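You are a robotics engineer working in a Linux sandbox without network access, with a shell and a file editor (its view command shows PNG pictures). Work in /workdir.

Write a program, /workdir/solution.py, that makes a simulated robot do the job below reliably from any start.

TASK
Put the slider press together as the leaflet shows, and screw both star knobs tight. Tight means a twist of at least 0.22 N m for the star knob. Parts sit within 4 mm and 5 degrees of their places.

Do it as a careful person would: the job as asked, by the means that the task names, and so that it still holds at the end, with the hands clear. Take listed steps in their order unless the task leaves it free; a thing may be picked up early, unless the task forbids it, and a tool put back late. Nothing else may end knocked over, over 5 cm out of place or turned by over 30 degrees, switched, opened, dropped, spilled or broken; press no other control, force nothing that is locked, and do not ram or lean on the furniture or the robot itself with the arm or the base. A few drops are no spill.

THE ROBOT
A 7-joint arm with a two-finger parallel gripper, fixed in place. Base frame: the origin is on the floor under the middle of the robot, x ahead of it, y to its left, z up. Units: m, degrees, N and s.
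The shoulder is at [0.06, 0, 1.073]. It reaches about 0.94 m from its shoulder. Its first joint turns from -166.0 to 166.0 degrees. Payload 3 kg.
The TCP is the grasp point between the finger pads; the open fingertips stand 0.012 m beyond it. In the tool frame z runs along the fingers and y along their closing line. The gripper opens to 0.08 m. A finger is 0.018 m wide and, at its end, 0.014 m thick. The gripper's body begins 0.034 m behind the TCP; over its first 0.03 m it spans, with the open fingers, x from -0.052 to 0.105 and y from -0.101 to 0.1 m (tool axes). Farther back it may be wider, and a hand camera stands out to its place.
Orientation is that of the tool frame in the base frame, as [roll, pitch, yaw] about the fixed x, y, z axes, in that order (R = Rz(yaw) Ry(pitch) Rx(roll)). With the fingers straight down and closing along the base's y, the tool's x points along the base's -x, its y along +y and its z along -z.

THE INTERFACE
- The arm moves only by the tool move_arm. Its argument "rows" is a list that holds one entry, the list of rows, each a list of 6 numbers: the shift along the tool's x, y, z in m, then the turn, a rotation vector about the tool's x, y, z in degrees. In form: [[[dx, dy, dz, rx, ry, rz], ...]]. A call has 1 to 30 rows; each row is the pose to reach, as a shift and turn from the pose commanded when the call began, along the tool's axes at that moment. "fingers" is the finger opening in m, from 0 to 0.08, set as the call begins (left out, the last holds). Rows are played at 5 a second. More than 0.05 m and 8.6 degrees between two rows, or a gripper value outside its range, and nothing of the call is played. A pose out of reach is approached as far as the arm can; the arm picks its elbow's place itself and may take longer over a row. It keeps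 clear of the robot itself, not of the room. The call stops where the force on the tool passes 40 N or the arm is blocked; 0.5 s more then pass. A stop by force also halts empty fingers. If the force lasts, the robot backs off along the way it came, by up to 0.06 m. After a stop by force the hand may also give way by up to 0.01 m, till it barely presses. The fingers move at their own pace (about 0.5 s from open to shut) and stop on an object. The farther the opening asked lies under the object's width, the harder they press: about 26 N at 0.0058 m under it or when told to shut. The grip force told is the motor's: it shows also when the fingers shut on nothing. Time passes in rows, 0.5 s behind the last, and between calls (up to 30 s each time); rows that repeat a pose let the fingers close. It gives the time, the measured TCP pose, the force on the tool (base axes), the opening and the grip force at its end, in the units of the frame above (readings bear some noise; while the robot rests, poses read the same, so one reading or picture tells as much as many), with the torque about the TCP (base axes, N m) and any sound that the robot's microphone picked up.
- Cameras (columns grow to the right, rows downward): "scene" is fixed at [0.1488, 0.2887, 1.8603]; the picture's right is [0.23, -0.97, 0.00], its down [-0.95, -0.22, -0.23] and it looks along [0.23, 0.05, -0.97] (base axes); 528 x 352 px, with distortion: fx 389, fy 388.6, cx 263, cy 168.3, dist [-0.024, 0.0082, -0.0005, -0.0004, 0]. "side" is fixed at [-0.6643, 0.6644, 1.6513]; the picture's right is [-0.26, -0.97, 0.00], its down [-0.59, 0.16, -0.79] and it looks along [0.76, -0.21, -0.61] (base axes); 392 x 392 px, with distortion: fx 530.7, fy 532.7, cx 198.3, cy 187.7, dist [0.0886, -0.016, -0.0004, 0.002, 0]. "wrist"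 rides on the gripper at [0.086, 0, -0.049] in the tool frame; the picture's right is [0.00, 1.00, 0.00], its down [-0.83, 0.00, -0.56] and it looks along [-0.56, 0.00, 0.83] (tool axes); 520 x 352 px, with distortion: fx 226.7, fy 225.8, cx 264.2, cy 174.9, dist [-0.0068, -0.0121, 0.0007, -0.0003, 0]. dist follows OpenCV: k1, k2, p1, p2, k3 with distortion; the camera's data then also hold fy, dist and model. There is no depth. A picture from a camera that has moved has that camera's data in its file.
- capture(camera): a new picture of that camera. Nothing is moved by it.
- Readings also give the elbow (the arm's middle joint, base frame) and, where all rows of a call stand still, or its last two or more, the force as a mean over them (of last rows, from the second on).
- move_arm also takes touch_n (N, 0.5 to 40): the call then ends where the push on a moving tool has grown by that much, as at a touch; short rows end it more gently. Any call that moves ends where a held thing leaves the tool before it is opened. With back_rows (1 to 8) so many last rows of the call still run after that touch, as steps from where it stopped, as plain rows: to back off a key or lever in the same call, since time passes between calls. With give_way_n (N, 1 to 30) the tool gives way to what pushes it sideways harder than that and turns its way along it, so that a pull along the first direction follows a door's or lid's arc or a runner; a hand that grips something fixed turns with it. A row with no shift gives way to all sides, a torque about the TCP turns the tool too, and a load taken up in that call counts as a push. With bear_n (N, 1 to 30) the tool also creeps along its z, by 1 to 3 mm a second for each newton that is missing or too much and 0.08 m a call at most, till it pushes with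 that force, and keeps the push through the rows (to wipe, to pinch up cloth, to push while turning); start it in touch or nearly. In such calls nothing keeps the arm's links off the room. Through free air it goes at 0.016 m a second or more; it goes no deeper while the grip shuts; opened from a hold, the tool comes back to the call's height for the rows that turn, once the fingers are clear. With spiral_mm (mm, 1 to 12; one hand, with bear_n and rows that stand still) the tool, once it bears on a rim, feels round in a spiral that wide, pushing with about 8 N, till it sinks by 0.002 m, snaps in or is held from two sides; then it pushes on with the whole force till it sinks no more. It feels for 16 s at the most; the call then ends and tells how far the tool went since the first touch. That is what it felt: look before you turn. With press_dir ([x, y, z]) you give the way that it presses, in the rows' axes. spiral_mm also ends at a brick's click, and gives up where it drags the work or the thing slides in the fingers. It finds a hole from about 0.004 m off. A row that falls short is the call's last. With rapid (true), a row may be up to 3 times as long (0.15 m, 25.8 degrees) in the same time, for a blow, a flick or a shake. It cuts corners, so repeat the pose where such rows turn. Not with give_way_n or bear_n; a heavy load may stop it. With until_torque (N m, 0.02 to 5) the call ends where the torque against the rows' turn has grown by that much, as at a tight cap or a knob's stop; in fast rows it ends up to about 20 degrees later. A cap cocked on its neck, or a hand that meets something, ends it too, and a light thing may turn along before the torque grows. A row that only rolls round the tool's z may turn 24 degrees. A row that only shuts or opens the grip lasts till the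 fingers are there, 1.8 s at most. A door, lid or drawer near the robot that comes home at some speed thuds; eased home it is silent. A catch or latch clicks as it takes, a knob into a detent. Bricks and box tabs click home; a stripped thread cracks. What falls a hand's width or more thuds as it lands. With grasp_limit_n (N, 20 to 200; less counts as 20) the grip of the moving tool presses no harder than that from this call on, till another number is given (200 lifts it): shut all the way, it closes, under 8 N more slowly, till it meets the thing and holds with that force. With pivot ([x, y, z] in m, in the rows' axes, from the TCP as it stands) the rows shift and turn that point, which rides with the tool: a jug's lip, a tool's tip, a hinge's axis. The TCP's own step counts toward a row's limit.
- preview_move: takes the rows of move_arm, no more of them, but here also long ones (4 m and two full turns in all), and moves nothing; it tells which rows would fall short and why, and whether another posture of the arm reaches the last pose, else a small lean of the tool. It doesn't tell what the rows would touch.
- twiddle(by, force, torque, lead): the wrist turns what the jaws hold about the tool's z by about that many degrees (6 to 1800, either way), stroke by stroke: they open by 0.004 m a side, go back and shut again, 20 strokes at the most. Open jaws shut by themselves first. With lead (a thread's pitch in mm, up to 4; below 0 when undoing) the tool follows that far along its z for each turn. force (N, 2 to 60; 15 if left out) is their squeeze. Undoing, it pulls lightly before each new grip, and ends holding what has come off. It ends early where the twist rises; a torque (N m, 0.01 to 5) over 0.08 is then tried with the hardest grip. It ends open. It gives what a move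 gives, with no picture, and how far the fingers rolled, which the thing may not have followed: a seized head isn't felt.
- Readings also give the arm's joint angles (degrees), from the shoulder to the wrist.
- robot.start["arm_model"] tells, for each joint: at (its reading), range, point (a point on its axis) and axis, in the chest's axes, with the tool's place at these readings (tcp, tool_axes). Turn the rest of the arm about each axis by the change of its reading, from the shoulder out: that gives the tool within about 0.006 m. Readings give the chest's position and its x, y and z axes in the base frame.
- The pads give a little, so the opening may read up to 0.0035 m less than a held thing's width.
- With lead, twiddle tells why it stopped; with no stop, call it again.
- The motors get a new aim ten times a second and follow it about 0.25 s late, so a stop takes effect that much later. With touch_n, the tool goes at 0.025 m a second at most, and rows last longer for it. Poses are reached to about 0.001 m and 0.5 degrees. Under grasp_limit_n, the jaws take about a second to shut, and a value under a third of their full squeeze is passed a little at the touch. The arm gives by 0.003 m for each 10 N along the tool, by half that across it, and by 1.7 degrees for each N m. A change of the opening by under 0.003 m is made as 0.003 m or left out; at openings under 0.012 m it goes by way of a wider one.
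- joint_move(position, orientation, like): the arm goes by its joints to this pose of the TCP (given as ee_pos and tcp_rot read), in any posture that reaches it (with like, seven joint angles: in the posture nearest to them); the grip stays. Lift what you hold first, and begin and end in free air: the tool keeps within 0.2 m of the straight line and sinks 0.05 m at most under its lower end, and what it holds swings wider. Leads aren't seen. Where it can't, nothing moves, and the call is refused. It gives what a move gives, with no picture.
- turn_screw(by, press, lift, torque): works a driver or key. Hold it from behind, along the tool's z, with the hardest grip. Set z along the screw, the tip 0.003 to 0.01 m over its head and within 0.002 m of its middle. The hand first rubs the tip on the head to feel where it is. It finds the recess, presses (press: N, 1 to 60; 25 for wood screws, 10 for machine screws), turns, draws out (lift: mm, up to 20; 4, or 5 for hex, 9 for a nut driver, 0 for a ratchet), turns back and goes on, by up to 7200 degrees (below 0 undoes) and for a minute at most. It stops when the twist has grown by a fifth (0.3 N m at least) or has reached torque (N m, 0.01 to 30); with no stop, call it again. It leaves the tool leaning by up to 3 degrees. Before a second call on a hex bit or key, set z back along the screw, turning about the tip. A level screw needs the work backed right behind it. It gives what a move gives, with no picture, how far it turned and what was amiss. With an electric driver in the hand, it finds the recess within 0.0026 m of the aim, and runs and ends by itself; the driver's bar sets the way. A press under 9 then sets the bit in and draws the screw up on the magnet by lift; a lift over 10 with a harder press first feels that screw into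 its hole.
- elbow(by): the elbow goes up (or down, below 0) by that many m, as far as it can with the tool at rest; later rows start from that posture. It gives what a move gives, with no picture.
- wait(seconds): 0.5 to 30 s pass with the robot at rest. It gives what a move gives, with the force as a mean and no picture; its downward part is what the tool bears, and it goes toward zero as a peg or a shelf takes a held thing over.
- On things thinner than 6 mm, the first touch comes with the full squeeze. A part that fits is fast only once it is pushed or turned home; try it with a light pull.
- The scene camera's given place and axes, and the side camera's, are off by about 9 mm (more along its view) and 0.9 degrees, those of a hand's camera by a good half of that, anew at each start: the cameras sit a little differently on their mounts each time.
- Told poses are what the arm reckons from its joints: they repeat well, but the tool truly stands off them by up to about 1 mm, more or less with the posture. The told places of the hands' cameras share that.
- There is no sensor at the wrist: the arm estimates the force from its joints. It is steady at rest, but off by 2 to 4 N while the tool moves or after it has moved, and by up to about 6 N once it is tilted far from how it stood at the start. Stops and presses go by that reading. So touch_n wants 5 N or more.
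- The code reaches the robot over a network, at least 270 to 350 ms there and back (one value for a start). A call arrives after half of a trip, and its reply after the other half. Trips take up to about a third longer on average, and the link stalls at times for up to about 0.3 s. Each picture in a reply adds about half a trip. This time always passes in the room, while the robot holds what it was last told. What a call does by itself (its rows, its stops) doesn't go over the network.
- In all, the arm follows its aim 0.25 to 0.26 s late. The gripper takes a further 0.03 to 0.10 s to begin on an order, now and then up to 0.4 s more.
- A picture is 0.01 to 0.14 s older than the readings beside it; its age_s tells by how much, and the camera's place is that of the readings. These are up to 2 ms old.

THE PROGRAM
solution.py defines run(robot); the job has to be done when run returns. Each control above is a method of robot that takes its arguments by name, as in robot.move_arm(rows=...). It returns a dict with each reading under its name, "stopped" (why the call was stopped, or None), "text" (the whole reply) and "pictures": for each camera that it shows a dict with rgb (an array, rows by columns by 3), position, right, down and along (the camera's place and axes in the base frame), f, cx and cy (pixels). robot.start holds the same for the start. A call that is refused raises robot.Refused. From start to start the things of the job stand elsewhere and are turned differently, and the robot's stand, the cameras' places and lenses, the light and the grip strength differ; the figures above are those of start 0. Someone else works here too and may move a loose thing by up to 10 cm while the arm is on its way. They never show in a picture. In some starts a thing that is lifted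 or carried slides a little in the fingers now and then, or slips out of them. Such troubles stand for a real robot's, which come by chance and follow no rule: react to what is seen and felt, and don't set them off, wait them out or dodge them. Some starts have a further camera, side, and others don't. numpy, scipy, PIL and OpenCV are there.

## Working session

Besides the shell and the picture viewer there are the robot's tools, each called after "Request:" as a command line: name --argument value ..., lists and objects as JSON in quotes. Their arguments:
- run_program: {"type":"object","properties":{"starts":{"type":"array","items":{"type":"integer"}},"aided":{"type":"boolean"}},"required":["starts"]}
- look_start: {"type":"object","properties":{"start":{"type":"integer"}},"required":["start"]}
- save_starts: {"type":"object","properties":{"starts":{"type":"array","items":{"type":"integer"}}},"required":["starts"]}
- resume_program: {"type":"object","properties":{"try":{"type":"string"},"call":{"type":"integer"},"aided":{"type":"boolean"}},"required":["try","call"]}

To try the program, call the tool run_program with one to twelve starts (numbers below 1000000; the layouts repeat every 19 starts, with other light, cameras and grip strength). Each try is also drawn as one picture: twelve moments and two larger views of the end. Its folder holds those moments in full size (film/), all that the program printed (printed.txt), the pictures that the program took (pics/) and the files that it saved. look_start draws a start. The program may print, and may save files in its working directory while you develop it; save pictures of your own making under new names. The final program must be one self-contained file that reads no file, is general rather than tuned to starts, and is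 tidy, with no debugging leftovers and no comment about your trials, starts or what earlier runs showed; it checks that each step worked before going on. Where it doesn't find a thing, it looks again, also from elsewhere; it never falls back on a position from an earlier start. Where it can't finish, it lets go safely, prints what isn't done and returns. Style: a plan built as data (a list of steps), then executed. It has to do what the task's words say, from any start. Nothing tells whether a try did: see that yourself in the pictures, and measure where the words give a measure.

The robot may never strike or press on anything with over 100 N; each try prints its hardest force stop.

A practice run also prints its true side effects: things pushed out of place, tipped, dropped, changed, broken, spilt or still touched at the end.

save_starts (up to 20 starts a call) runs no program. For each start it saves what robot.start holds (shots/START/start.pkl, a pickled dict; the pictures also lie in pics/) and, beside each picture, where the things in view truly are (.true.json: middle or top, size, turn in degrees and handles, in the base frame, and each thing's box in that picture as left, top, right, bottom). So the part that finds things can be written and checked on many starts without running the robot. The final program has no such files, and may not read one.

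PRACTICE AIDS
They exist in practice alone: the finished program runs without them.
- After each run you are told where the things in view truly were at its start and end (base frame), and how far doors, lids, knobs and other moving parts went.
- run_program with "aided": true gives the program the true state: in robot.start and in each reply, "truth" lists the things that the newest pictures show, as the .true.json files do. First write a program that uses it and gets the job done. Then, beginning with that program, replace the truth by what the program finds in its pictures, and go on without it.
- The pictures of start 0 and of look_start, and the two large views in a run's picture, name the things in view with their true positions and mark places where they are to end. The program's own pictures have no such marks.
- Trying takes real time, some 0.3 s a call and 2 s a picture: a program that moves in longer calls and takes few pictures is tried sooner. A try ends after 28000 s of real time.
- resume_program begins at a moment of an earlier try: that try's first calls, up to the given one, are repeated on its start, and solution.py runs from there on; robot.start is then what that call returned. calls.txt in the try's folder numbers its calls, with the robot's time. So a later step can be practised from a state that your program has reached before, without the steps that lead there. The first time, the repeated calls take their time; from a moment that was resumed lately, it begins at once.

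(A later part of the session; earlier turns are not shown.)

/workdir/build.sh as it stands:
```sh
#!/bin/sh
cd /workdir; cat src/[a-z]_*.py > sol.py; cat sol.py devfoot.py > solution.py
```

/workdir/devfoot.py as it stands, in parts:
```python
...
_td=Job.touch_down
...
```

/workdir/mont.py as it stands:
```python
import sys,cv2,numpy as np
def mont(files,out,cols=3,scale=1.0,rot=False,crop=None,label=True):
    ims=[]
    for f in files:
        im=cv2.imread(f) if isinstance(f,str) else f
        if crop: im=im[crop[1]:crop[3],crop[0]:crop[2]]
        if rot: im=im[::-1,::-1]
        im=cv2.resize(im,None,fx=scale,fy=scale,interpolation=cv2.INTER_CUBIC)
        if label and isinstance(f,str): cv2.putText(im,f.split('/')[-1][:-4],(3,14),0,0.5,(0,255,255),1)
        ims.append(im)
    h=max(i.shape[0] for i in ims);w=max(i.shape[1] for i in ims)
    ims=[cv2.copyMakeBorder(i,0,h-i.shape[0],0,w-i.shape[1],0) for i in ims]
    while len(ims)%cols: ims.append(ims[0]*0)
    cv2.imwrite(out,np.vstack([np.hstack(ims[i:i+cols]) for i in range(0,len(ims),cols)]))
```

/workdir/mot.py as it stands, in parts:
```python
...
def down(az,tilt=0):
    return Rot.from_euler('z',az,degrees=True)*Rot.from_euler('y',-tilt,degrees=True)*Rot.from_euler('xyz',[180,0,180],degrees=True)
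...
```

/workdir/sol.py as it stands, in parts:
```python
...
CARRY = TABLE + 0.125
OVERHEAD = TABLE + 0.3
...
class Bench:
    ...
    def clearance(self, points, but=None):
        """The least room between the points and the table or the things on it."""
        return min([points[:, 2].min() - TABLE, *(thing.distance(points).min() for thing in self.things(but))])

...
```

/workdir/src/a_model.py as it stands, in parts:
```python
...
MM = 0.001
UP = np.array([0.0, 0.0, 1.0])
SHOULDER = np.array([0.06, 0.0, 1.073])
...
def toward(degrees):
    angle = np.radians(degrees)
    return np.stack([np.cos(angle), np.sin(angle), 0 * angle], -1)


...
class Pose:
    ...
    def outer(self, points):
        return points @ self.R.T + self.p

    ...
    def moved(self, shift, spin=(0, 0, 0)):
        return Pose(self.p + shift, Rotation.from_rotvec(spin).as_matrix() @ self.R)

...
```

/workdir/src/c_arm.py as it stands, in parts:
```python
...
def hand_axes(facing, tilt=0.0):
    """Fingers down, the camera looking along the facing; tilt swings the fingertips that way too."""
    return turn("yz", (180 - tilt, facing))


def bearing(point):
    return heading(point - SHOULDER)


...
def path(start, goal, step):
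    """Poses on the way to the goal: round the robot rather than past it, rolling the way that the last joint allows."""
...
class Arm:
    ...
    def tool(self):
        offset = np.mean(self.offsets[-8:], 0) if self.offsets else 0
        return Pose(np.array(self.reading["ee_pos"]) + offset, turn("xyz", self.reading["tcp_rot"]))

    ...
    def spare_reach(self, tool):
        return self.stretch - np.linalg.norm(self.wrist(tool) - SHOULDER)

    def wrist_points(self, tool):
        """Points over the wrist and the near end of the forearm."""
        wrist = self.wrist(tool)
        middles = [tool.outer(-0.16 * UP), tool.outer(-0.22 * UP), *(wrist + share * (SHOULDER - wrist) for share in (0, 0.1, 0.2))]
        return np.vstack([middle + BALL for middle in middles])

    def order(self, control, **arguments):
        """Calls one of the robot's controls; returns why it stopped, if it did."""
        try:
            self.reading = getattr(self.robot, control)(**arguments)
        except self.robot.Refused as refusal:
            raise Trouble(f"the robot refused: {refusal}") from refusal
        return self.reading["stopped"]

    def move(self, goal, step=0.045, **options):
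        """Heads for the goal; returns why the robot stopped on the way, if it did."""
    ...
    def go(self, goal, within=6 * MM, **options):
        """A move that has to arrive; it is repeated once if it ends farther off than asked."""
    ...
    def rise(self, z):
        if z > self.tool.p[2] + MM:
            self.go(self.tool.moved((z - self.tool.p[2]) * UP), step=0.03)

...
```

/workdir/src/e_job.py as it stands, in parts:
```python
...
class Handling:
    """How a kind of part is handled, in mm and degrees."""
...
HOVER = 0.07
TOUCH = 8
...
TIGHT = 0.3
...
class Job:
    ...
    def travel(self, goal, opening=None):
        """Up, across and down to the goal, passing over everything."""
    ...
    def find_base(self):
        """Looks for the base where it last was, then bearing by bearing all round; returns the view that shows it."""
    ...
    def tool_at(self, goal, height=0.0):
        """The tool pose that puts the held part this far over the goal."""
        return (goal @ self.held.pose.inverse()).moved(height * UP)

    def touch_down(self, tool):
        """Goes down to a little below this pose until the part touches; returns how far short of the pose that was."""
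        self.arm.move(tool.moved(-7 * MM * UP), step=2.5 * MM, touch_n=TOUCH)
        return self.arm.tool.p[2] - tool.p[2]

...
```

```bash
cd /workdir; cat src/e_job.py
```

```text
# ---------------------------------------------------------------- the plan

@dataclass
class Step:
    """One action of the job, with the place of the base (in mm) where the part's foot is after it."""
    action: str
    kind: Kind
    place: tuple


PLAN = [*[Step("seat", DISC, (*at, 18)) for at in PEGS],
        *[Step("seat", RING, (*at, 18)) for at in PEGS],
        *[Step("seat", PUNCH, (*at, 30)) for at in PEGS],
        *[Step("seat", SLEEVE, (*at, 18)) for at in POSTS],
        Step("seat", PLATE, (0, 0, 80)),
        *[Step(action, KNOB, (*at, z)) for at in POSTS for action, z in (("seat", 98), ("screw", 90))]]


@dataclass
class Handling:
    """How a kind of part is handled, in mm and degrees."""
    holds: list         # heights over its foot at which it may be gripped, with its width there, best first
    entry: float        # how far it slides into its seat
    slack: float        # how far short of that it may seem to stop
    rights: float       # the lean from which it safely rights itself
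    side: float = 90    # the lean at which it lies on its side
    length: float = 0   # given for a tube, which is alike both ways up and can be taken by its ends


HANDLING = {DISC: Handling([(12, 51), (6, 51)], 6, 3.2, 45),
            RING: Handling([(32.5, 59), (19, 59)], 12, 6, 30, length=38),
            PUNCH: Handling([(39.5, 24), (26, 24), (5, 51)], 26, 8, 42, side=111),
            SLEEVE: Handling([(56.5, 20), (45, 20), (31, 20)], 89, 8, 8, length=62),
            PLATE: Handling([(34.5, 28)], 27, 3.5, 3),
            KNOB: Handling([(15.5, 35)], 9, 5, 24)}

ATTEMPTS = 8
HOVER = 0.07
TOUCH = 8
LIFTS = (2.5, 6, 9.5)
PLAYS = (14, 7)
LOOSE = 9 * MM
SEARCH = np.vstack([np.zeros((2, 3)), 1.8 * toward(np.arange(0, 360, 90)), 3.2 * toward(np.arange(30, 390, 60))]) * MM
PITCH = 1.25
TIGHT = 0.3


# ---------------------------------------------------------------- choosing how to hold a part

@dataclass
class Hold:
    """A way to have the fingers round a standing or lying part, shut to its width or open."""
    part: Thing
    tool: Pose
    width: float
    opening: float
    effort: float = 0


def ways_to_take(part):
    """Holds with a level closing line, favouring those from which the part can be stood upright."""
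    handling, axis = HANDLING[part.kind], part.pose.R[:, 2]
    in_the_way = part.pose.outer(part.kind.hull)[:, 2].min() > TABLE + 10 * MM
    for facing, tilt in grid(heading(axis) + np.arange(0, 360, 10), span(60, 4)):
        axes = hand_axes(facing, tilt)
        skew, slant = abs(axes[:, 1] @ axis), np.degrees(np.arccos(np.clip(-axes[:, 2] @ axis, -1, 1)))
        places = []
        if skew < 0.09:
            reverse = handling.length and slant > 90
            slant = 180 - slant if reverse else slant
            effort = 40 * skew + slant / 5 + 20 * (slant > 56 + handling.rights)
            places = [(part.pose.outer(MM * UP * (handling.length - height if reverse else height)), width, effort + 5 * rank)
                      for rank, (height, width) in enumerate(handling.holds)]
        elif skew > 0.99 and handling.length:
            places = [(part.middle + 3 * MM * UP, handling.length, 42)]
        for (point, width, effort), lift, play in product(places, LIFTS, PLAYS):
            yield Hold(part, Pose(point + lift * MM * UP, axes), width * MM, (width + play) * MM,
                       effort + 0.7 * lift - 0.4 * play - 30 * in_the_way)


def ways_to_seat(held, width, seat):
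    for yaw in np.arange(0, 360, 180 if held.kind is PLATE else 10):
        part = Thing(held.kind, seat @ upright(0, 0, 0, yaw))
        yield Hold(part, part.pose @ held.pose.inverse(), width, width + LOOSE)


def ways_to_park(held, width, spots):
    """Holds that leave the held part at one of the spots: standing, about to stand up, or else on its side."""
    handling, (across, _, along) = HANDLING[held.kind], held.pose.R[:, 2]
    tilts = np.degrees(np.arctan2(-across, -along)) + span(180, 6)
    for facing, tilt in grid(np.arange(0, 360, 15), tilts[abs(tilts) < 56]):
        turned = Pose(R=hand_axes(facing, tilt) @ held.pose.R)
        if turned.lean < handling.rights or abs(turned.lean - handling.side) < 8:
            for spot in spots:
                part = Thing(held.kind, held.kind.resting(turned.R, spot))
                yield Hold(part, part.pose @ held.pose.inverse(), width, width + LOOSE, turned.lean / 4)


def room_for(hold, arm, bench):
    """The room that the hand has while it opens or shuts; room below it counts for more than room beside it."""
    hand = hold.tool.outer(hand_points(hold.opening))
    if hold.part.distance(hand).min() < MM:
        return 0.0
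    points = np.vstack([hand, hold.tool.outer(finger_points(hold.width)), arm.wrist_points(hold.tool)])
    least = bench.clearance(points, hold.part)
    return least if not 0 < least < 9 * MM else min(3 * least, bench.clearance(points + 7 * MM * UP, hold.part))


def promise(hold, arm, tried):
    """How well a hold suits the arm, if there is room for it."""
    tool, roll = hold.tool, roll_of(hold.tool)
    reach = min(arm.spare_reach(tool), arm.spare_reach(Pose(tool.p + HOVER * UP, tool.R))) / MM
    if reach < 3 or not ROLL_RANGE[0] <= roll <= ROLL_RANGE[1] or tool.lean < 115:
        return -np.inf
    outward = tool.R[:, 2] @ toward(bearing(tool.p))
    repeats = sum(np.linalg.norm(tool.p - other.p) < 0.02 and np.sum(tool.R * other.R) > 2.8 for other in tried)
    return min(reach, 18) / 2 - abs(roll - 20) / 60 - (180 - tool.lean) / 10 - 15 * max(outward - 0.5, 0) - 5 * repeats - hold.effort


def choose(holds, arm, bench, tried):
    """The hold with the most room and reach to spare for the least effort, or None; it is noted as tried."""
    best, best_merit = None, -np.inf
    for bound, hold in sorted(((promise(hold, arm, tried), hold) for hold in holds), key=lambda pair: -pair[0]):
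        if bound <= best_merit:
            break
        room = room_for(hold, arm, bench) / MM
        merit = bound - 3 * max(4 - room, 0) - max(7 - room, 0) - max(10 - room, 0) / 3
        if room > 0.5 and merit > best_merit:
            best, best_merit = hold, merit
    if best:
        tried.append(best.tool)
    return best


# ---------------------------------------------------------------- doing it

class Job:
    def __init__(self, robot):
        self.arm, self.bench = Arm(robot), Bench()
        self.remaining = list(PLAN)
        self.tried = []         # tool poses that the present step has used
        self.taken = None       # the hold with which the last part was taken
        self.held = None        # the part in the fingers, with its pose in the tool frame
        self.mishap = None      # the place on the table over which the last trouble came

    def work(self):
        while self.remaining:
            step, self.tried = self.remaining[0], []
            for attempt in range(ATTEMPTS):
                try:
                    if attempt or not self.bench.base:
                        self.free_hand()
                        self.survey()
                    getattr(self, step.action)(step)
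                    break
                except Trouble as trouble:
                    print(f"{step.action} {step.kind.name}, attempt {attempt + 1}: {trouble}")
                    self.mishap = np.r_[self.arm.tool.p[:2], TABLE]
            else:
                return
            self.remaining.pop(0)

    def withdraw(self):
        """Leaves the hand empty and clear of the work; a part that cannot be parked is set down where it is."""
        for clear in (self.free_hand, self.set_down_here):
            try:
                clear()
                self.arm.rise(OVERHEAD)
                return
            except Trouble as trouble:
                print("withdrawing:", trouble)

    # Moving about

    def travel(self, goal, opening=None):
        """Up, across and down to the goal, passing over everything."""
        arm = self.arm
        points = hand_points(arm.opening if opening is None else opening)
        if self.held:
            points = np.vstack([points, self.held.pose.outer(np.vstack([self.held.kind.hull, self.held.kind.edges[0].points]))])
        z = max(CARRY - min((points @ pose.R[2]).min() for pose in (arm.tool, goal)), goal.p[2])
        level = lambda pose: Pose(np.r_[pose.p[:2], z], pose.R)
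        while z < OVERHEAD and any(self.bench.clearance(np.vstack([pose.outer(points), arm.wrist_points(pose)])) < 12 * MM
                                   for pose in path(level(arm.tool), level(goal), 0.015)):
            z += 0.01
        arm.rise(z)
        arm.go(level(goal), **({} if opening is None else {"fingers": float(opening)}))
        if z > goal.p[2] + MM:
            arm.go(goal, step=0.03)

    def look_at(self, target, swing=0, tilt=-8, distance=0.37):
        """A view of the target, the camera facing away from the robot but for the swing."""
        axes = hand_axes(bearing(target) + swing, tilt)
        pose = Pose(target - axes @ (distance * CAMERA_AXIS + CAMERA_PLACE), axes)
        while self.arm.spare_reach(pose) < 0.02:
            pose = pose.moved(-0.01 * toward(bearing(pose.p)))
        while pose.p[2] < CARRY + 0.02 or self.bench.clearance(pose.outer(hand_points(0.08))) < 0.025:
            pose = pose.moved(0.01 * UP)
        self.travel(pose, 0.08)
        return self.arm.look()

    def look_round(self, target, distance):
        return [self.look_at(target, swing, 0, distance) for swing in (-70, 20, 110)]

    def look_along(self, swing=0, tilt=-8, depth=0.0):
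        """Views of the whole row of things, in the middle of which the base stands."""
        middle = self.bench.base.pose.p
        ahead, aside = (toward(bearing(middle) + angle) for angle in (0, 90))
        return [self.look_at(middle + shift * aside + depth * ahead, swing, tilt) for shift in (-0.44, -0.22, 0.02, 0.22, 0.44)]

    # Finding things

    def find_base(self):
        """Looks for the base where it last was, then bearing by bearing all round; returns the view that shows it."""
        bench = self.bench
        spots = [np.r_[SHOULDER[:2], TABLE] + 0.6 * toward(angle) for angle in (0, 35, 70, -35, 105, -70, 18, 52)]
        for spot in ([bench.base.pose.p] if bench.base else []) + spots:
            view = self.look_at(spot)
            base = bench.find_large(BASE, [view], spot, 0.25, bench.base)
            if base:
                bench.base = base
                return view
        raise Trouble("the base is nowhere to be seen")

    def survey(self):
        """Finds everything afresh; the first time, this also finds out how the camera sits on the hand."""
        bench, first = self.bench, not self.arm.rig.calibrated
        self.arm.rise(OVERHEAD)
        views = [self.find_base(), *self.look_along()]
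        if first:
            bench.find_fixtures(views, [LEAFLET])
            views += [self.look_at(bench.base.pose.p, *angle) for angle in ((-80, 0, 0.26), (0, -22, 0.27), (85, 0, 0.26), (170, -20, 0.28))]
            refine([bench.base], views, mount_slack=MOUNT_SLACK, reaches=FAR)
        bench.find_fixtures(views)
        self.take_stock(views, trusting=first)
        refine([bench.base, *bench.loose], views, mount_slack=MOUNT_SLACK * first)
        self.arm.rig.calibrated = True
        if self.missing() and self.mishap is not None:
            views += self.look_round(self.mishap, 0.3)
            self.search(views, [self.mishap + shift for shift in square(0.15, 0.03) if np.linalg.norm(shift) < 0.16])
        for swing, depth in ((60, 0.08), (-50, -0.08)):
            if self.missing():
                views += self.look_along(swing, -15, depth)
                self.take_stock(views)
        middles = np.array([thing.pose.p for thing in (bench.base, *bench.trays())])
        self.search(views, [spot for spot in bench.base.pose.p + square(0.69, 0.03) if np.linalg.norm(middles - spot, axis=1).min() < 0.3])

    def wanted(self):
        return Counter(step.kind for step in self.remaining if step.action == "seat")

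    def missing(self):
        return self.wanted() - Counter(part.kind for part in self.bench.loose)

    def take_stock(self, views, trusting=False):
        """Finds the parts that are easy to find, and has a closer look at those in new places."""
        bench, known, step = self.bench, self.bench.loose, self.remaining[0]
        in_seat = [Thing(step.kind, self.place_of(step))] * (step.action == "seat" and not trusting)
        bench.find_parts(views, self.wanted(), known + in_seat)
        for part in list(bench.loose):
            familiar = any(old.kind is part.kind and np.linalg.norm(old.pose.p - part.pose.p) < 3 * MM for old in known)
            if not (trusting or familiar or self.inspect(part)):
                bench.loose.remove(part)

    def search(self, views, spots):
        for kind in self.missing():
            for part in self.bench.scan(kind, views, spots)[:4]:
                if kind in self.missing() and self.inspect(part):
                    self.bench.loose.append(part)

    def inspect(self, part):
        return self.bench.examine(part, self.look_round(part.middle, 0.2))

    def place_of(self, step):
        return self.bench.base.pose @ upright(*np.array(step.place) * MM)

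    def sits(self, part, step):
        place = self.place_of(step)
        x, y, z = place.inner(part.middle) - part.kind.middle
        lean = min(part.pose.lean, 180 - part.pose.lean) if HANDLING[part.kind].length else part.pose.lean
        return np.hypot(x, y) < 4 * MM and abs(z) < 2.5 * MM and lean < 5

    # Taking a part and letting it go

    def fetch(self, kind):
        """Takes the part of this kind that is best to take."""
        arm, bench, wary = self.arm, self.bench, len(self.tried) < 2
        hold = choose([hold for part in bench.parts(kind) for hold in ways_to_take(part)], arm, bench, self.tried)
        if not hold:
            raise Trouble(f"no {kind.name} can be gripped" if bench.parts(kind) else f"no {kind.name} is in sight")
        part, planned = hold.part, hold.part.middle
        self.travel(hold.tool.moved(HOVER * UP), hold.opening)
        view = arm.look()
        there = bench.confirm(part, [view], needed=SEEN if wary else 0.3) and np.linalg.norm(part.middle - planned) < 5 * MM
        if not there or wary and bench.something_moved(view):
            raise Trouble("something is not where it was")
        hold.tool = hold.tool.moved(part.middle - planned)
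        arm.go(hold.tool.moved(0.03 * UP), step=0.01, touch_n=TOUCH + 4)
        arm.go(hold.tool, step=0.005, touch_n=TOUCH + 4)
        arm.grip(0)
        if not -3 * MM < arm.opening - hold.width < 1.2 * MM:
            raise Trouble(f"the fingers shut to {arm.opening / MM:.0f} mm, not on the {kind.name}")
        bench.loose.remove(part)
        self.taken, self.held = hold, Thing(kind, arm.tool.inverse() @ part.pose)
        self.held.pose.p[1] -= self.held.middle[1]
        if HANDLING[kind].length and self.held.pose.R[2, 2] > 0:
            self.held.pose = self.held.pose @ Pose(2 * kind.middle, turn("y", 180))

    def check_hold(self):
        """Looks whether the part has slid in the fingers; returns the view and the part as it stands in the room."""
        kind = self.held.kind
        if abs(self.arm.opening - self.taken.width) > 3.5 * MM:
            raise Trouble(f"the {kind.name} is no longer held as it was taken")
        view = self.arm.look()
        believed = view.tool @ self.held.pose
        part = Thing(kind, believed)
        settle_in_hand(part, view, self.bench.things())
        if kind is PLATE or np.linalg.norm(part.pose.p - believed.p) > 1.5 * MM:
            self.held.pose = view.tool.inverse() @ part.pose
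        return view, Thing(kind, view.tool @ self.held.pose)

    def tool_at(self, goal, height=0.0):
        """The tool pose that puts the held part this far over the goal."""
        return (goal @ self.held.pose.inverse()).moved(height * UP)

    def touch_down(self, tool):
        """Goes down to a little below this pose until the part touches; returns how far short of the pose that was."""
        self.arm.move(tool.moved(-7 * MM * UP), step=2.5 * MM, touch_n=TOUCH)
        return self.arm.tool.p[2] - tool.p[2]

    def let_go(self):
        self.held = None
        self.arm.grip(self.arm.opening + LOOSE)

    def set_down_here(self):
        if self.held:
            self.touch_down(Pose(np.r_[self.arm.tool.p[:2], TABLE], self.arm.tool.R))
        self.let_go()

    def free_hand(self):
        """Empties the hand; a part in it is parked in a tray, or else put back where it came from."""
        arm, bench = self.arm, self.bench
        if self.held and arm.opening > 4 * MM:
            plot = square(self.held.kind.size + 18 * MM, 5 * MM) + 6 * MM * UP
            spots = [spot for tray in bench.trays() for spot in tray.pose.outer(grid(span(0.07, 0.035), span(0.105, 0.035), [4 * MM]))
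                     if bench.clearance(spot + plot) > 3 * MM and arm.spare_reach(Pose(spot, FINGERS_DOWN)) > 0.03]
            hold = choose(ways_to_park(self.held, arm.opening, spots), arm, bench, self.tried) or self.taken
            self.travel(hold.tool.moved(0.04 * UP))
            self.touch_down(hold.tool)
            self.mishap = np.r_[arm.tool.p[:2], TABLE]
        if self.held or self.arm.reading["gripper_force"] > 1:
            self.let_go()

    # The two actions

    def seat(self, step):
        """Brings a part to its place on the base, unless one has come to sit there already."""
        bench = self.bench
        part = next((part for part in bench.parts(step.kind) if self.sits(part, step)), None)
        if part:
            bench.loose.remove(part)
        else:
            self.fetch(step.kind)
            part = self.insert(step)
        bench.base.riders.append(Thing(step.kind, upright(*np.array(step.place) * MM, part.pose.yaw - bench.base.pose.yaw)))

    def insert(self, step):
        """Lowers the held part into its seat by touch, trying round about where it catches; lets go and looks how it sits."""
        arm, bench, handling = self.arm, self.bench, HANDLING[step.kind]
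        hold = choose(ways_to_seat(self.held, arm.opening, self.place_of(step)), arm, bench, self.tried)
        if not hold:
            raise Trouble(f"there is no room to seat the {step.kind.name} as it is held")
        on_base, entry = bench.base.pose.inverse() @ hold.part.pose, handling.entry * MM
        self.travel(self.tool_at(hold.part.pose, max(entry + 0.025, CARRY - hold.part.pose.p[2])))
        view, part = self.check_hold()
        if not bench.confirm(bench.base, [view], [part], ON_TABLE / 20, needed=0.3):
            raise Trouble("the base is not where it was")
        for shift in SEARCH:
            arm.go(self.tool_at(bench.base.pose @ on_base, entry + 18 * MM), step=0.015, touch_n=TOUCH + 6)
            view, part = self.check_hold()
            refine([bench.base], [view], [part, *bench.loose], ON_TABLE / 30)
            goal = (bench.base.pose @ on_base).moved(shift)
            arm.go(self.tool_at(goal, entry + 11 * MM), step=0.005, touch_n=TOUCH + 4)
            arm.move(self.tool_at(goal, entry + 4 * MM), step=0.004, touch_n=TOUCH)
            if self.touch_down(self.tool_at(goal)) < handling.slack * MM:
                break
            arm.rise(self.tool_at(goal, entry + 18 * MM).p[2])
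        else:
            raise Trouble(f"the {step.kind.name} does not go home")
        self.let_go()
        part = Thing(step.kind, bench.base.pose @ on_base)
        if not (bench.confirm(part, [self.look_back(part)]) and self.sits(part, step)):
            raise Trouble(f"the {step.kind.name} is not seen to sit in its place")
        return part

    def look_back(self, part):
        """Rises from a part on the base and returns a view of it, in which the base is found again."""
        self.arm.rise(self.arm.tool.p[2] + HOVER)
        view = self.arm.look()
        self.bench.confirm(self.bench.base, [view], [part], ON_TABLE / 20, needed=0.3)
        return view

    def screw(self, step):
        """Turns the knob that was seated last until it stops twice at the torque, and looks whether it is down."""
        arm, bench, place = self.arm, self.bench, self.place_of(step).p
        tool = Pose(place + 26 * MM * UP, hand_axes(bearing(place) + 20))
        self.travel(tool.moved(HOVER * UP), 0.054)
        if not bench.confirm(bench.base, [arm.look()], slack=ON_TABLE / 20, needed=0.3):
            raise Trouble("the base is not where it was")
        tool = tool.moved(self.place_of(step).p - place)
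        arm.go(tool.moved(0.025 * UP), step=0.01, touch_n=TOUCH + 4)
        arm.go(tool, step=0.005, touch_n=TOUCH + 4)
        for _ in range(8):
            arm.rise(tool.p[2] - 8 * MM)
            stopped = arm.order("twiddle", by=1800, lead=PITCH, torque=TIGHT, force=30)
            if stopped and "twist" not in stopped:
                raise Trouble(stopped)
            if stopped and abs(arm.reading["fingers rolled"]) < 20:
                break
        else:
            raise Trouble("the knob does not come tight")
        rider = bench.base.riders.pop()
        knob = Thing(KNOB, self.place_of(step))
        try:
            down = bench.confirm(knob, [self.look_back(knob)]) and self.sits(knob, step)
        finally:
            bench.base.riders.append(Thing(KNOB, bench.base.pose.inverse() @ knob.pose))
        if not down:
            raise Trouble("the knob is not seen to be down on the plate")


def run(robot):
    job = Job(robot)
    job.work()
    job.withdraw()
    for step in job.remaining:
        print(f"not done: {step.action} the {step.kind.name} at {step.place}")
```

```bash
cd /workdir; cat devfoot.py; cat dev.py; cat tr.sh; ls runs; nproc
```

```text
# ======== development logging (not part of the final program)
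import pickle as _pk, sys as _sys, time as _time
_LOG=[];_TR=open('trace.txt','w') if __name__!='x' else None
def _w(*a):
    print(*a,file=_TR,flush=True)
def _chain():
    f=_sys._getframe(2);n=[]
    while f and f.f_code.co_name not in('run','_run0','work'): n.append(f.f_code.co_name);f=f.f_back
    return '/'.join(x for x in n[::-1] if x[0]!='<' and x not in('order','move','go'))
def _r(a,k=1): return np.round(np.array(a,float),k).tolist()
class _Rob:
    def __init__(s,r): s.r=r;s.start=r.start;s.Refused=r.Refused;s.n=0
    def __getattr__(s,name):
        def call(**kw):
            s.n+=1;l=getattr(s.r,name)(**kw);c=_chain()
            if name=='capture': s.cap=l;_w('#%d %s capture'%(s.n,c));return l
            k={a:(b if a!='rows' else '%d:%s'%(len(b[0]),_r(np.array(b[0][-1])*[1000,1000,1000,1,1,1]))) for a,b in kw.items()}
            _w('#%d t%.0f %s %s %s -> %s %s F%s T%s w%.1f g%.0f j%s %s %s'%(s.n,l['time'],c,name,k,_r(np.array(l['ee_pos'])*1000),l['tcp_rot'],l['contact_force'],l['ft_torque'],l['grip_width']*1000,l['gripper_force'],_r(l['joint angles'],0),l['stopped'] or '',{a:b for a,b in l.items() if a in('fingers rolled','strokes') or 'reach' in a or 'sound' in a or 'heard' in a} or ''))
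            return l
        return call
_look=Arm.look
def _dump(t): return t and (t.kind.name,t.pose.p.copy(),t.pose.R.copy(),[_dump(r) for r in t.riders])
def look(self,*a):
    v=_look(self,*a);j=_JOB[0];l=self.reading
    p=dict(self.robot.cap['pictures']['wrist'])
    _LOG.append(dict(tag=_chain(),n=self.robot.n,ee=v.tool.p,rot=l['tcp_rot'],w=l['grip_width'],pic=p,mount=(self.rig.mount.p,self.rig.mount.R),tints=list(self.rig.table_tints),things=[_dump(t) for t in j.bench.things()],held=_dump(j.held),truth=self.robot.cap.get('truth')))
    return v
Arm.look=look
_conf=Bench.confirm
def confirm(self,thing,views,*a,**k):
    p=thing.pose;ok=_conf(self,thing,views,*a,**k)
    _w('   confirm',thing.kind.name,ok,'d',_r((thing.pose.p-p.p)*1000,2),'yaw %.2f'%(thing.pose.yaw-p.yaw),'at',_r(thing.pose.p*1000),'ev %.2f'%outline_fit(thing,views,[*self.things(thing),*(a[0] if a else ())]),_tr(thing));return ok
Bench.confirm=confirm
def _tr(part):
    T=[t for t in (_LOG[-1]['truth'] or []) if t['name'].split()[-1]==part.kind.name.split()[-1]]
    if not T: return ''
    t=min(T,key=lambda t:np.linalg.norm(t['centre']-part.middle))
    return 'truth-est %s tilt %s/%.1f'%(_r((t['centre']-part.middle)*1000),t['tilt'],part.pose.lean)
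_sh=settle_in_hand
def settle_in_hand(part,view,others):
    h=view.tool.inverse()@part.pose;_sh(part,view,others);n=view.tool.inverse()@part.pose
    d=n.p-h.p;r=Rotation.from_matrix(n.R@h.R.T).as_rotvec(degrees=True)
    _w('   hold',part.kind.name,'was',_r(h.p*1000),'d',_r(d*1000),'rot',_r(r),'ev %.2f'%outline_fit(part,[view],others),_tr(part),'SLID' if np.linalg.norm(d)>.0015 else '')
_ch=choose
def choose(holds,arm,bench,tried):
    t=_time.process_time();holds=list(holds);h=_ch(holds,arm,bench,tried)
    _w('   choose n=%d %.1fs'%(len(holds),_time.process_time()-t),h and '%s at %s lean %.0f tool %s roll %.0f tilt %.0f w%.0f/%.0f room %.1f reach %.0f effort %.1f'%(h.part.kind.name,_r(h.part.pose.p*1000,0),h.part.pose.lean,_r((h.tool.p-h.part.pose.p)*1000),roll_of(h.tool),180-h.tool.lean,h.width*1000,h.opening*1000,room_for(h,arm,bench)*1000,arm.spare_reach(h.tool)*1000,h.effort));return h
_ex=Bench.examine
def examine(self,part,views):
    p=part.middle;ok=_ex(self,part,views)
    _w('   examine',part.kind.name,ok,'d',_r((part.middle-p)*1000),'at',_r(part.middle*1000),'ev %.2f'%evidence(part,views,self.things(part)),_tr(part));return ok
Bench.examine=examine
_sc=Bench.scan
def scan(self,kind,views,spots):
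    t=_time.process_time();f=_sc(self,kind,views,spots)
    _w('   scan',kind.name,len(spots),'%.0fs'%(_time.process_time()-t),[(_r(p.middle*1000,0),round(p.pose.lean)) for p in f[:4]]);return f
Bench.scan=scan
_td=Job.touch_down
def touch_down(self,tool):
    e=(self.arm.tool.p-tool.p)*1000;d=_td(self,tool);_w('   touch short %.1f lateral before %s after %s'%(d*1000,_r(e[:2]),_r((self.arm.tool.p-tool.p)[:2]*1000)));return d
Job.touch_down=touch_down
_ti=Trouble.__init__
def _tinit(self,*a):
    _ti(self,*a);_w('!!! TROUBLE',*a)
Trouble.__init__=_tinit
_JOB=[None];_ji=Job.__init__
def __init__(self,robot): _ji(self,robot);_JOB[0]=self
Job.__init__=__init__
_run0=run
def run(robot):
    try: _run0(_Rob(robot))
    finally: _pk.dump(_LOG,open('log.pkl','wb'))
import pickle,sys,cv2,json,numpy as np
from mont import mont
np.set_printoptions(precision=2,suppress=True,linewidth=170)
def log(s): return pickle.load(open('/workdir/runs/%s_start%d/log.pkl'%('010' if s<10 else '011',s),'rb'))
def start(s): return pickle.load(open(f'/workdir/shots/{s}/start.pkl','rb'))
def truth(s):
    import glob
    out=[]
    for f in glob.glob(f'/workdir/shots/{s}/pics/*.true.json'):
        for t in json.load(open(f))['things']:
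            if not any(o['name']==t['name'] and np.allclose(o['centre'],t['centre'],atol=.003) for o in out): out.append(t)
    return out
import sol as S
from sol import *
KINDS={'press base':BASE,'floor disc':DISC,'mould ring':RING,'patty punch':PUNCH,'spacer sleeve':SLEEVE,'pressure plate':PLATE}
def tool(l): return Pose(np.array(l['ee']),turn('xyz',l['rot']))
def views(L,mount=None):
    rig=Rig(mount or Pose());return [View(l['pic'],tool(l),l['w'],rig) for l in L]
def true_things(s): return [Thing(KINDS[t['name']],upright(*t['centre'][:2],t['foot_top_z'][0],t['yaw'])) for t in truth(s) if t['name'] in KINDS]
def mvec(m): return np.r_[m.p*1000,np.degrees(Rotation.from_matrix(m.R).as_rotvec())]
def draw(v,things,sc=3,box=None,gain=1.3,rot=True):
    im=cv2.resize((255*(v.rgb[...,::-1]/255)**(1/gain)).astype(np.uint8),None,fx=sc,fy=sc,interpolation=cv2.INTER_CUBIC)
    for t in things:
        P,n=t.outline(v,things)
        for u in v.project(P): cv2.circle(im,tuple(int(x) for x in ((u+.5)*sc-.5)*16),14,(0,255,0),-1,cv2.LINE_AA,4)
    if box is not None:
        c,h=box;u=(v.project(np.array(c))*sc).astype(int);h*=sc
        im=cv2.copyMakeBorder(im,2000,2000,2000,2000,0);u=np.clip(u,-1000,3000)+2000;im=im[u[1]-h:u[1]+h,u[0]-h:u[0]+h]
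    return im[::-1,::-1].copy() if rot else im
def cal(s):
    M=pickle.load(open('/workdir/cal.pkl','rb'));KN={k.name:k for k in KINDS.values()}
    return views(log(s),Pose(M[s][0],M[s][1])),[Thing(KN[n],Pose(p,R)) for n,p,R in M[s][2]]
ALLK={k.name:k for k in (BASE,DISC,RING,PUNCH,SLEEVE,PLATE,KNOB,GREY_TRAY,TEAL_TRAY,LEAFLET)}
def undump(d): return d and Thing(ALLK[d[0]],Pose(d[1].copy(),d[2].copy()),[undump(r) for r in d[3]])
def rlog(name): return pickle.load(open(f'/workdir/runs/{name}/log.pkl','rb'))
def lview(l):
    rig=Rig(Pose(*l['mount']),list(l['tints']));v=View(l['pic'],tool(l),l['w'],rig)
    T=[undump(d) for d in l['things']];h=undump(l['held'])
    if h: h.pose=v.tool@h.pose
    return v,T,h
def sheetof(name,sel,out,sc=1,cols=3,marks=True):
    L=[l for l in rlog(name) if sel(l)];ims=[]
    for l in L:
        v,T,h=lview(l);im=draw(v,(T+([h] if h else [])) if marks else [],sc)
        cv2.putText(im,'%d %s'%(l['n'],l['tag'][:30]),(4,16),0,.5,(0,255,255),1);ims.append(im)
    while len(ims)%cols: ims.append(0*ims[0])
    cv2.imwrite(out,np.vstack([np.hstack(ims[i:i+cols]) for i in range(0,len(ims),cols)]))
def show(pairs,out='v/a.png',sc=1.25,cols=2,marks=True):
    ims=[];cache={}
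    for name,n in pairs:
        L=cache.setdefault(name,None) or rlog(name);cache[name]=L
        l=[l for l in L if l['n']>=n][0]
        v,T,h=lview(l);im=draw(v,(T+([h] if h else [])) if marks else [],2);im=cv2.resize(im,None,fx=sc/2,fy=sc/2,interpolation=cv2.INTER_AREA)
        cv2.putText(im,'%s #%d %s'%(name,l['n'],l['tag'][:24]),(4,16),0,.5,(0,255,255),1);ims.append(im)
    while len(ims)%cols: ims.append(0*ims[0])
    cv2.imwrite(out,np.vstack([np.hstack(ims[i:i+cols]) for i in range(0,len(ims),cols)]))
#!/bin/sh
# tr.sh run from to : compact trace
awk -v a=$2 -v b=$3 '/^#/{n=substr($1,2)+0} n>=a&&n<=b' runs/$1/trace.txt | sed -e "s/move_arm //; s/{'rows': //; s/\.0\([],]\)/\1/g; s/, /,/g; s/\/go\/move//; s/ T\[[^]]*\]//; s/the commanded pose is now the measured one//; s/look\/look capture/LOOK/" | cut -c1-${4:-210}
002_start12
003_start0
004_start0
005_start0
006_start0
007_start0
008_start0
009_start0
010_start0
010_start1
010_start2
010_start3
010_start4
010_start5
010_start6
010_start7
010_start8
010_start9
011_start10
011_start11
011_start12
011_start13
011_start14
011_start15
011_start16
011_start17
011_start18
012_start0
012_start18
012_start9
013_start0
013_start18
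014_start0
014_start18
014_start3
014_start9
015_start1
015_start18
015_start2
015_start4
015_start5
015_start6
015_start7
015_start9
016_start0
017_start7
018_start1
018_start2
018_start6
018_start9
019_start6
020_start1
021_start6
022_start1
2
```

View /workdir/start0/pics/000_scene.png

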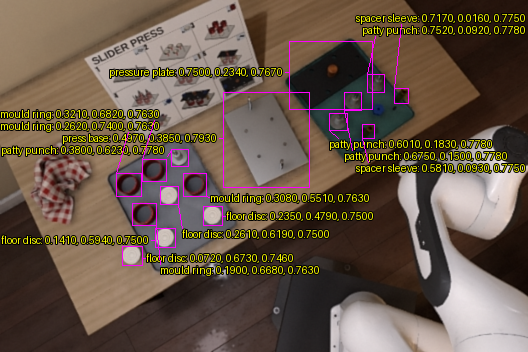

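```bash
cd /workdir; mkdir -p old/src4 && cp src/* old/src4/; python - <<'E'
import re
p='src/e_job.py';s=open(p).read()
def rep(a,b):
    global s
    assert s.count(a)==1,(s.count(a),a)
    s=s.replace(a,b)
rep("Handling([(12, 51), (6, 51)], 6, 3.2, 45)","Handling([(12, 51), (6, 51)], 6, 2.5, 45)")
rep("SEARCH = np.vstack([np.zeros((2, 3)), 1.8 * toward(np.arange(0, 360, 90)), 3.2 * toward(np.arange(30, 390, 60))]) * MM",
    "SEARCH = np.vstack([np.zeros((2, 3)), 1.4 * toward(np.arange(0, 360, 60)), 2.8 * toward(np.arange(30, 390, 60))]) * MM")
rep("TIGHT = 0.3\n","SNUG, TIGHT = 0.3, 0.4\n")
rep("arm.spare_reach(Pose(tool.p + HOVER * UP, tool.R))","arm.spare_reach(Pose(tool.p + 2 * HOVER * UP, tool.R))")
rep("""                clear()
                self.arm.rise(OVERHEAD)
                return
""","""                clear()
                facing = bearing(self.arm.tool.p)
                self.travel(Pose(np.r_[SHOULDER[:2], OVERHEAD] + 0.4 * toward(facing), hand_axes(facing)))
                return
""")
rep("""        z = max(CARRY - min((points @ pose.R[2]).min() for pose in (arm.tool, goal)), goal.p[2])
        level = lambda pose: Pose(np.r_[pose.p[:2], z], pose.R)
        while z < OVERHEAD and any(self.bench.clearance(np.vstack([pose.outer(points), arm.wrist_points(pose)])) < 12 * MM
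                                   for pose in path(level(arm.tool), level(goal), 0.015)):
            z += 0.01
        arm.rise(z)
        arm.go(level(goal), **({} if opening is None else {"fingers": float(opening)}))
        if z > goal.p[2] + MM:
            arm.go(goal, step=0.03)
""","""        lowest = CARRY - min((points @ pose.R[2]).min() for pose in (arm.tool, goal))
        for z in np.arange(lowest, max(lowest, OVERHEAD) + 0.01, 0.01):
            stops = arm.route(goal, z)
            if all(self.bench.clearance(np.vstack([pose.outer(points), arm.wrist_points(pose)])) > 12 * MM
                   for leg in zip(stops, stops[1:]) for pose in path(*leg, 0.015)):
                break
        arm.rise(z)
        for stop in stops[1:]:
            arm.go(stop, **({} if opening is None else {"fingers": float(opening)}))
        if z > goal.p[2] + MM:
            arm.go(goal, step=0.03)
""")
rep("""        self.arm.rise(OVERHEAD)
        views = [self.find_base()""","""        views = [self.find_base()""")
rep('''    def touch_down(self, tool):
        """Goes down to a little below this pose until the part touches; returns how far short of the pose that was."""
        self.arm.move(tool.moved(-7 * MM * UP), step=2.5 * MM, touch_n=TOUCH)
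        return self.arm.tool.p[2] - tool.p[2]
''','''    def touch_down(self, tool, step=2.5 * MM, force=TOUCH):
        """Goes down to a little below this pose until the part touches; returns how far short of the pose that was."""
        self.arm.move(tool.moved(-7 * MM * UP), step=step, touch_n=force)
        return self.arm.tool.p[2] - tool.p[2]

    def press_home(self, tool):
        """Touches down; a part that catches on the way is pushed on for as long as it gives."""
        short = self.touch_down(tool)
        for _ in range(5):
            if short < 1.2 * MM:
                break
            before, short = short, self.touch_down(self.arm.tool.moved(-short * UP), 1.5 * MM, TOUCH + 4)
            if before - short < 0.5 * MM:
                break
        return short
''')
rep("if self.touch_down(self.tool_at(goal)) < handling.slack * MM:","if self.press_home(self.tool_at(goal)) < handling.slack * MM:")
rep("torque=TIGHT, force=30)","torque=SNUG, force=30)")
rep("""        rider = bench.base.riders.pop()
""","""        arm.order("twiddle", by=40, torque=TIGHT, force=30)
        bench.base.riders.pop()
""")
rep('''until it stops twice at the torque, and looks whether it is down."""''','''until it stops twice at the torque, nips it up and looks whether it is down."""''')
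open(p,'w').write(s)

p='src/c_arm.py';s=open(p).read()
rep('''    def order(self, control, **arguments):''','''    def route(self, goal, z):
        """Stops from over the tool to over the goal, none lower than z; drawn in where the direct way is out of reach."""
        ends = [pose.moved(max(z - pose.p[2], 0) * UP) for pose in (self.tool, goal)]
        if min(map(self.spare_reach, path(*ends, 0.015))) > 8 * MM:
            return ends
        inner = [pose.moved(min(0.55 - np.hypot(*(pose.p - SHOULDER)[:2]), 0) * toward(bearing(pose.p))) for pose in ends]
        return [ends[0], *inner, ends[1]]

    def order(self, control, **arguments):''')
open(p,'w').write(s)
p='devfoot.py';s=open(p).read()
rep("def touch_down(self,tool):\n    e=(self.arm.tool.p-tool.p)*1000;d=_td(self,tool);","def touch_down(self,tool,*a):\n    e=(self.arm.tool.p-tool.p)*1000;d=_td(self,tool,*a);")
open(p,'w').write(s)
E
./build.sh; python -c "import sol"; grep -n "twiddle" runs/021_start6/trace.txt runs/018_start6/trace.txt | cut -c1-330 | head -30; cat probe.py | head -40
```

```text
runs/018_start6/trace.txt:564:#397 t847 screw twiddle {'by': 1800, 'lead': 1.25, 'torque': 0.3, 'force': 30} -> [474.4, 335.8, 853.5] [179.4, 0.4, 119.0] F[0.3, 2.4, 2.1] T[-0.26, -0.13, -0.06] w53.6 g0 j[40.0, 18.0, -1.0, 131.0, -0.0, 30.0, 100.0]  {'fingers rolled': 1020.0, 'strokes': 7}
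runs/018_start6/trace.txt:565:#398 t910 screw twiddle {'by': 1800, 'lead': 1.25, 'torque': 0.3, 'force': 30} -> [474.4, 335.8, 850.3] [179.4, -0.1, 78.5] F[-0.8, 1.7, 1.2] T[-0.1, -0.21, -0.09] w53.6 g0 j[85.0, 26.0, -44.0, 130.0, 32.0, 35.0, 119.0]  {'fingers rolled': 940.0, 'strokes': 6}
runs/018_start6/trace.txt:566:#399 t946 screw twiddle {'by': 1800, 'lead': 1.25, 'torque': 0.3, 'force': 30} -> [474.1, 335.4, 849.4] [-179.7, 0.2, -88.6] F[-0.2, 1.2, 2.3] T[-0.2, -0.01, -0.11] w52.5 g0 j[41.0, 19.0, -2.0, 131.0, 1.0, 30.0, -53.0] the twist at the wrist rose to the torque asked for {'fingers rolled': 208.0, 'st
runs/018_start6/trace.txt:567:#400 t957 screw twiddle {'by': 1800, 'lead': 1.25, 'torque': 0.3, 'force': 30} -> [474.0, 335.1, 849.4] [-180.0, 0.2, -89.3] F[0.3, 1.2, 1.3] T[-0.21, -0.05, -0.11] w52.5 g0 j[40.0, 19.0, -1.0, 131.0, 1.0, 30.0, -52.0] the twist at the wrist rose to the torque asked for {'fingers rolled': 0.0, 'stro
runs/018_start6/trace.txt:603:#424 t1060 screw twiddle {'by': 1800, 'lead': 1.25, 'torque': 0.3, 'force': 30} -> [563.9, 523.1, 851.4] [-179.3, 0.3, 105.4] F[0.4, 0.0, 0.8] T[-0.08, 0.02, -0.03] w53.6 g0 j[56.0, 48.0, -13.0, 81.0, 12.0, 54.0, 115.0]  {'fingers rolled': 1040.0, 'strokes': 7}
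runs/018_start6/trace.txt:604:#425 t1122 screw twiddle {'by': 1800, 'lead': 1.25, 'torque': 0.3, 'force': 30} -> [563.2, 523.8, 849.0] [-179.9, 0.1, 114.6] F[-0.9, 2.3, 0.5] T[-0.28, -0.09, -0.09] w52.5 g0 j[53.0, 47.0, -9.0, 82.0, 8.0, 52.0, 107.0]  {'fingers rolled': 890.0, 'strokes': 6}
runs/018_start6/trace.txt:605:#426 t1156 screw twiddle {'by': 1800, 'lead': 1.25, 'torque': 0.3, 'force': 30} -> [563.6, 523.4, 847.7] [179.8, 0.7, -71.0] F[-0.3, 0.0, 2.3] T[0.03, -0.12, -0.05] w52.5 g0 j[28.0, 49.0, 23.0, 82.0, -21.0, 53.0, -52.0] the twist at the wrist rose to the torque asked for {'fingers rolled': 234.0, 's
runs/018_start6/trace.txt:606:#427 t1168 screw twiddle {'by': 1800, 'lead': 1.25, 'torque': 0.3, 'force': 30} -> [563.5, 523.8, 847.7] [179.9, 0.6, -71.7] F[-1.0, 0.9, 0.3] T[-0.03, -0.09, -0.1] w53.6 g0 j[29.0, 49.0, 23.0, 82.0, -21.0, 53.0, -52.0] the twist at the wrist rose to the torque asked for {'fingers rolled': 0.0, 'str

def run(robot):
    arm=Arm(robot) if 'arm_model' in robot.start else None
    st={'l':robot.start,'p':None}
    def yaw():
        l=st['l'];c=robot.capture(camera='wrist');tool=Pose(np.array(l['ee_pos']),turn('xyz',l['tcp_rot']))
        v=View(c['pictures']['wrist'],tool,l['grip_width'],Rig())
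        k=Thing(KNOB,upright(*tool.p[:2],0.83,0))
        align(k,[v],grid(span(8,1),span(8,1),[0])*MM,span(30,4));refine([k],[v],slack=FREE*[1,1,1,.1,.1,1]);refine([k],[v],slack=FREE*[1,1,1,.1,.1,1])
        T=[t['yaw'] for t in c.get('truth',[]) if 'knob' in t['name']]
        return 'yaw %.1f fit %.2f'%(k.pose.yaw%60,outline_fit(k,[v])),T
    def tw(**k):
        st['l']=l=robot.twiddle(**k);print(k,l['fingers rolled'],l['strokes'],(l['stopped'] or '')[:70],l.get('heard',''),*yaw())
    print(*yaw())
    tw(by=-90,lead=-1.25,force=30)
    st['l']=robot.move_arm(rows=[[[0]*6]*3],fingers=0.054)
    for t in (0.05,0.1,0.15,0.2,0.25,0.3,0.3,0.35,0.4,0.5,0.6):
        tw(by=150,torque=t,force=30)grep: runs/021_start6/trace.txt: No such file or directory
```

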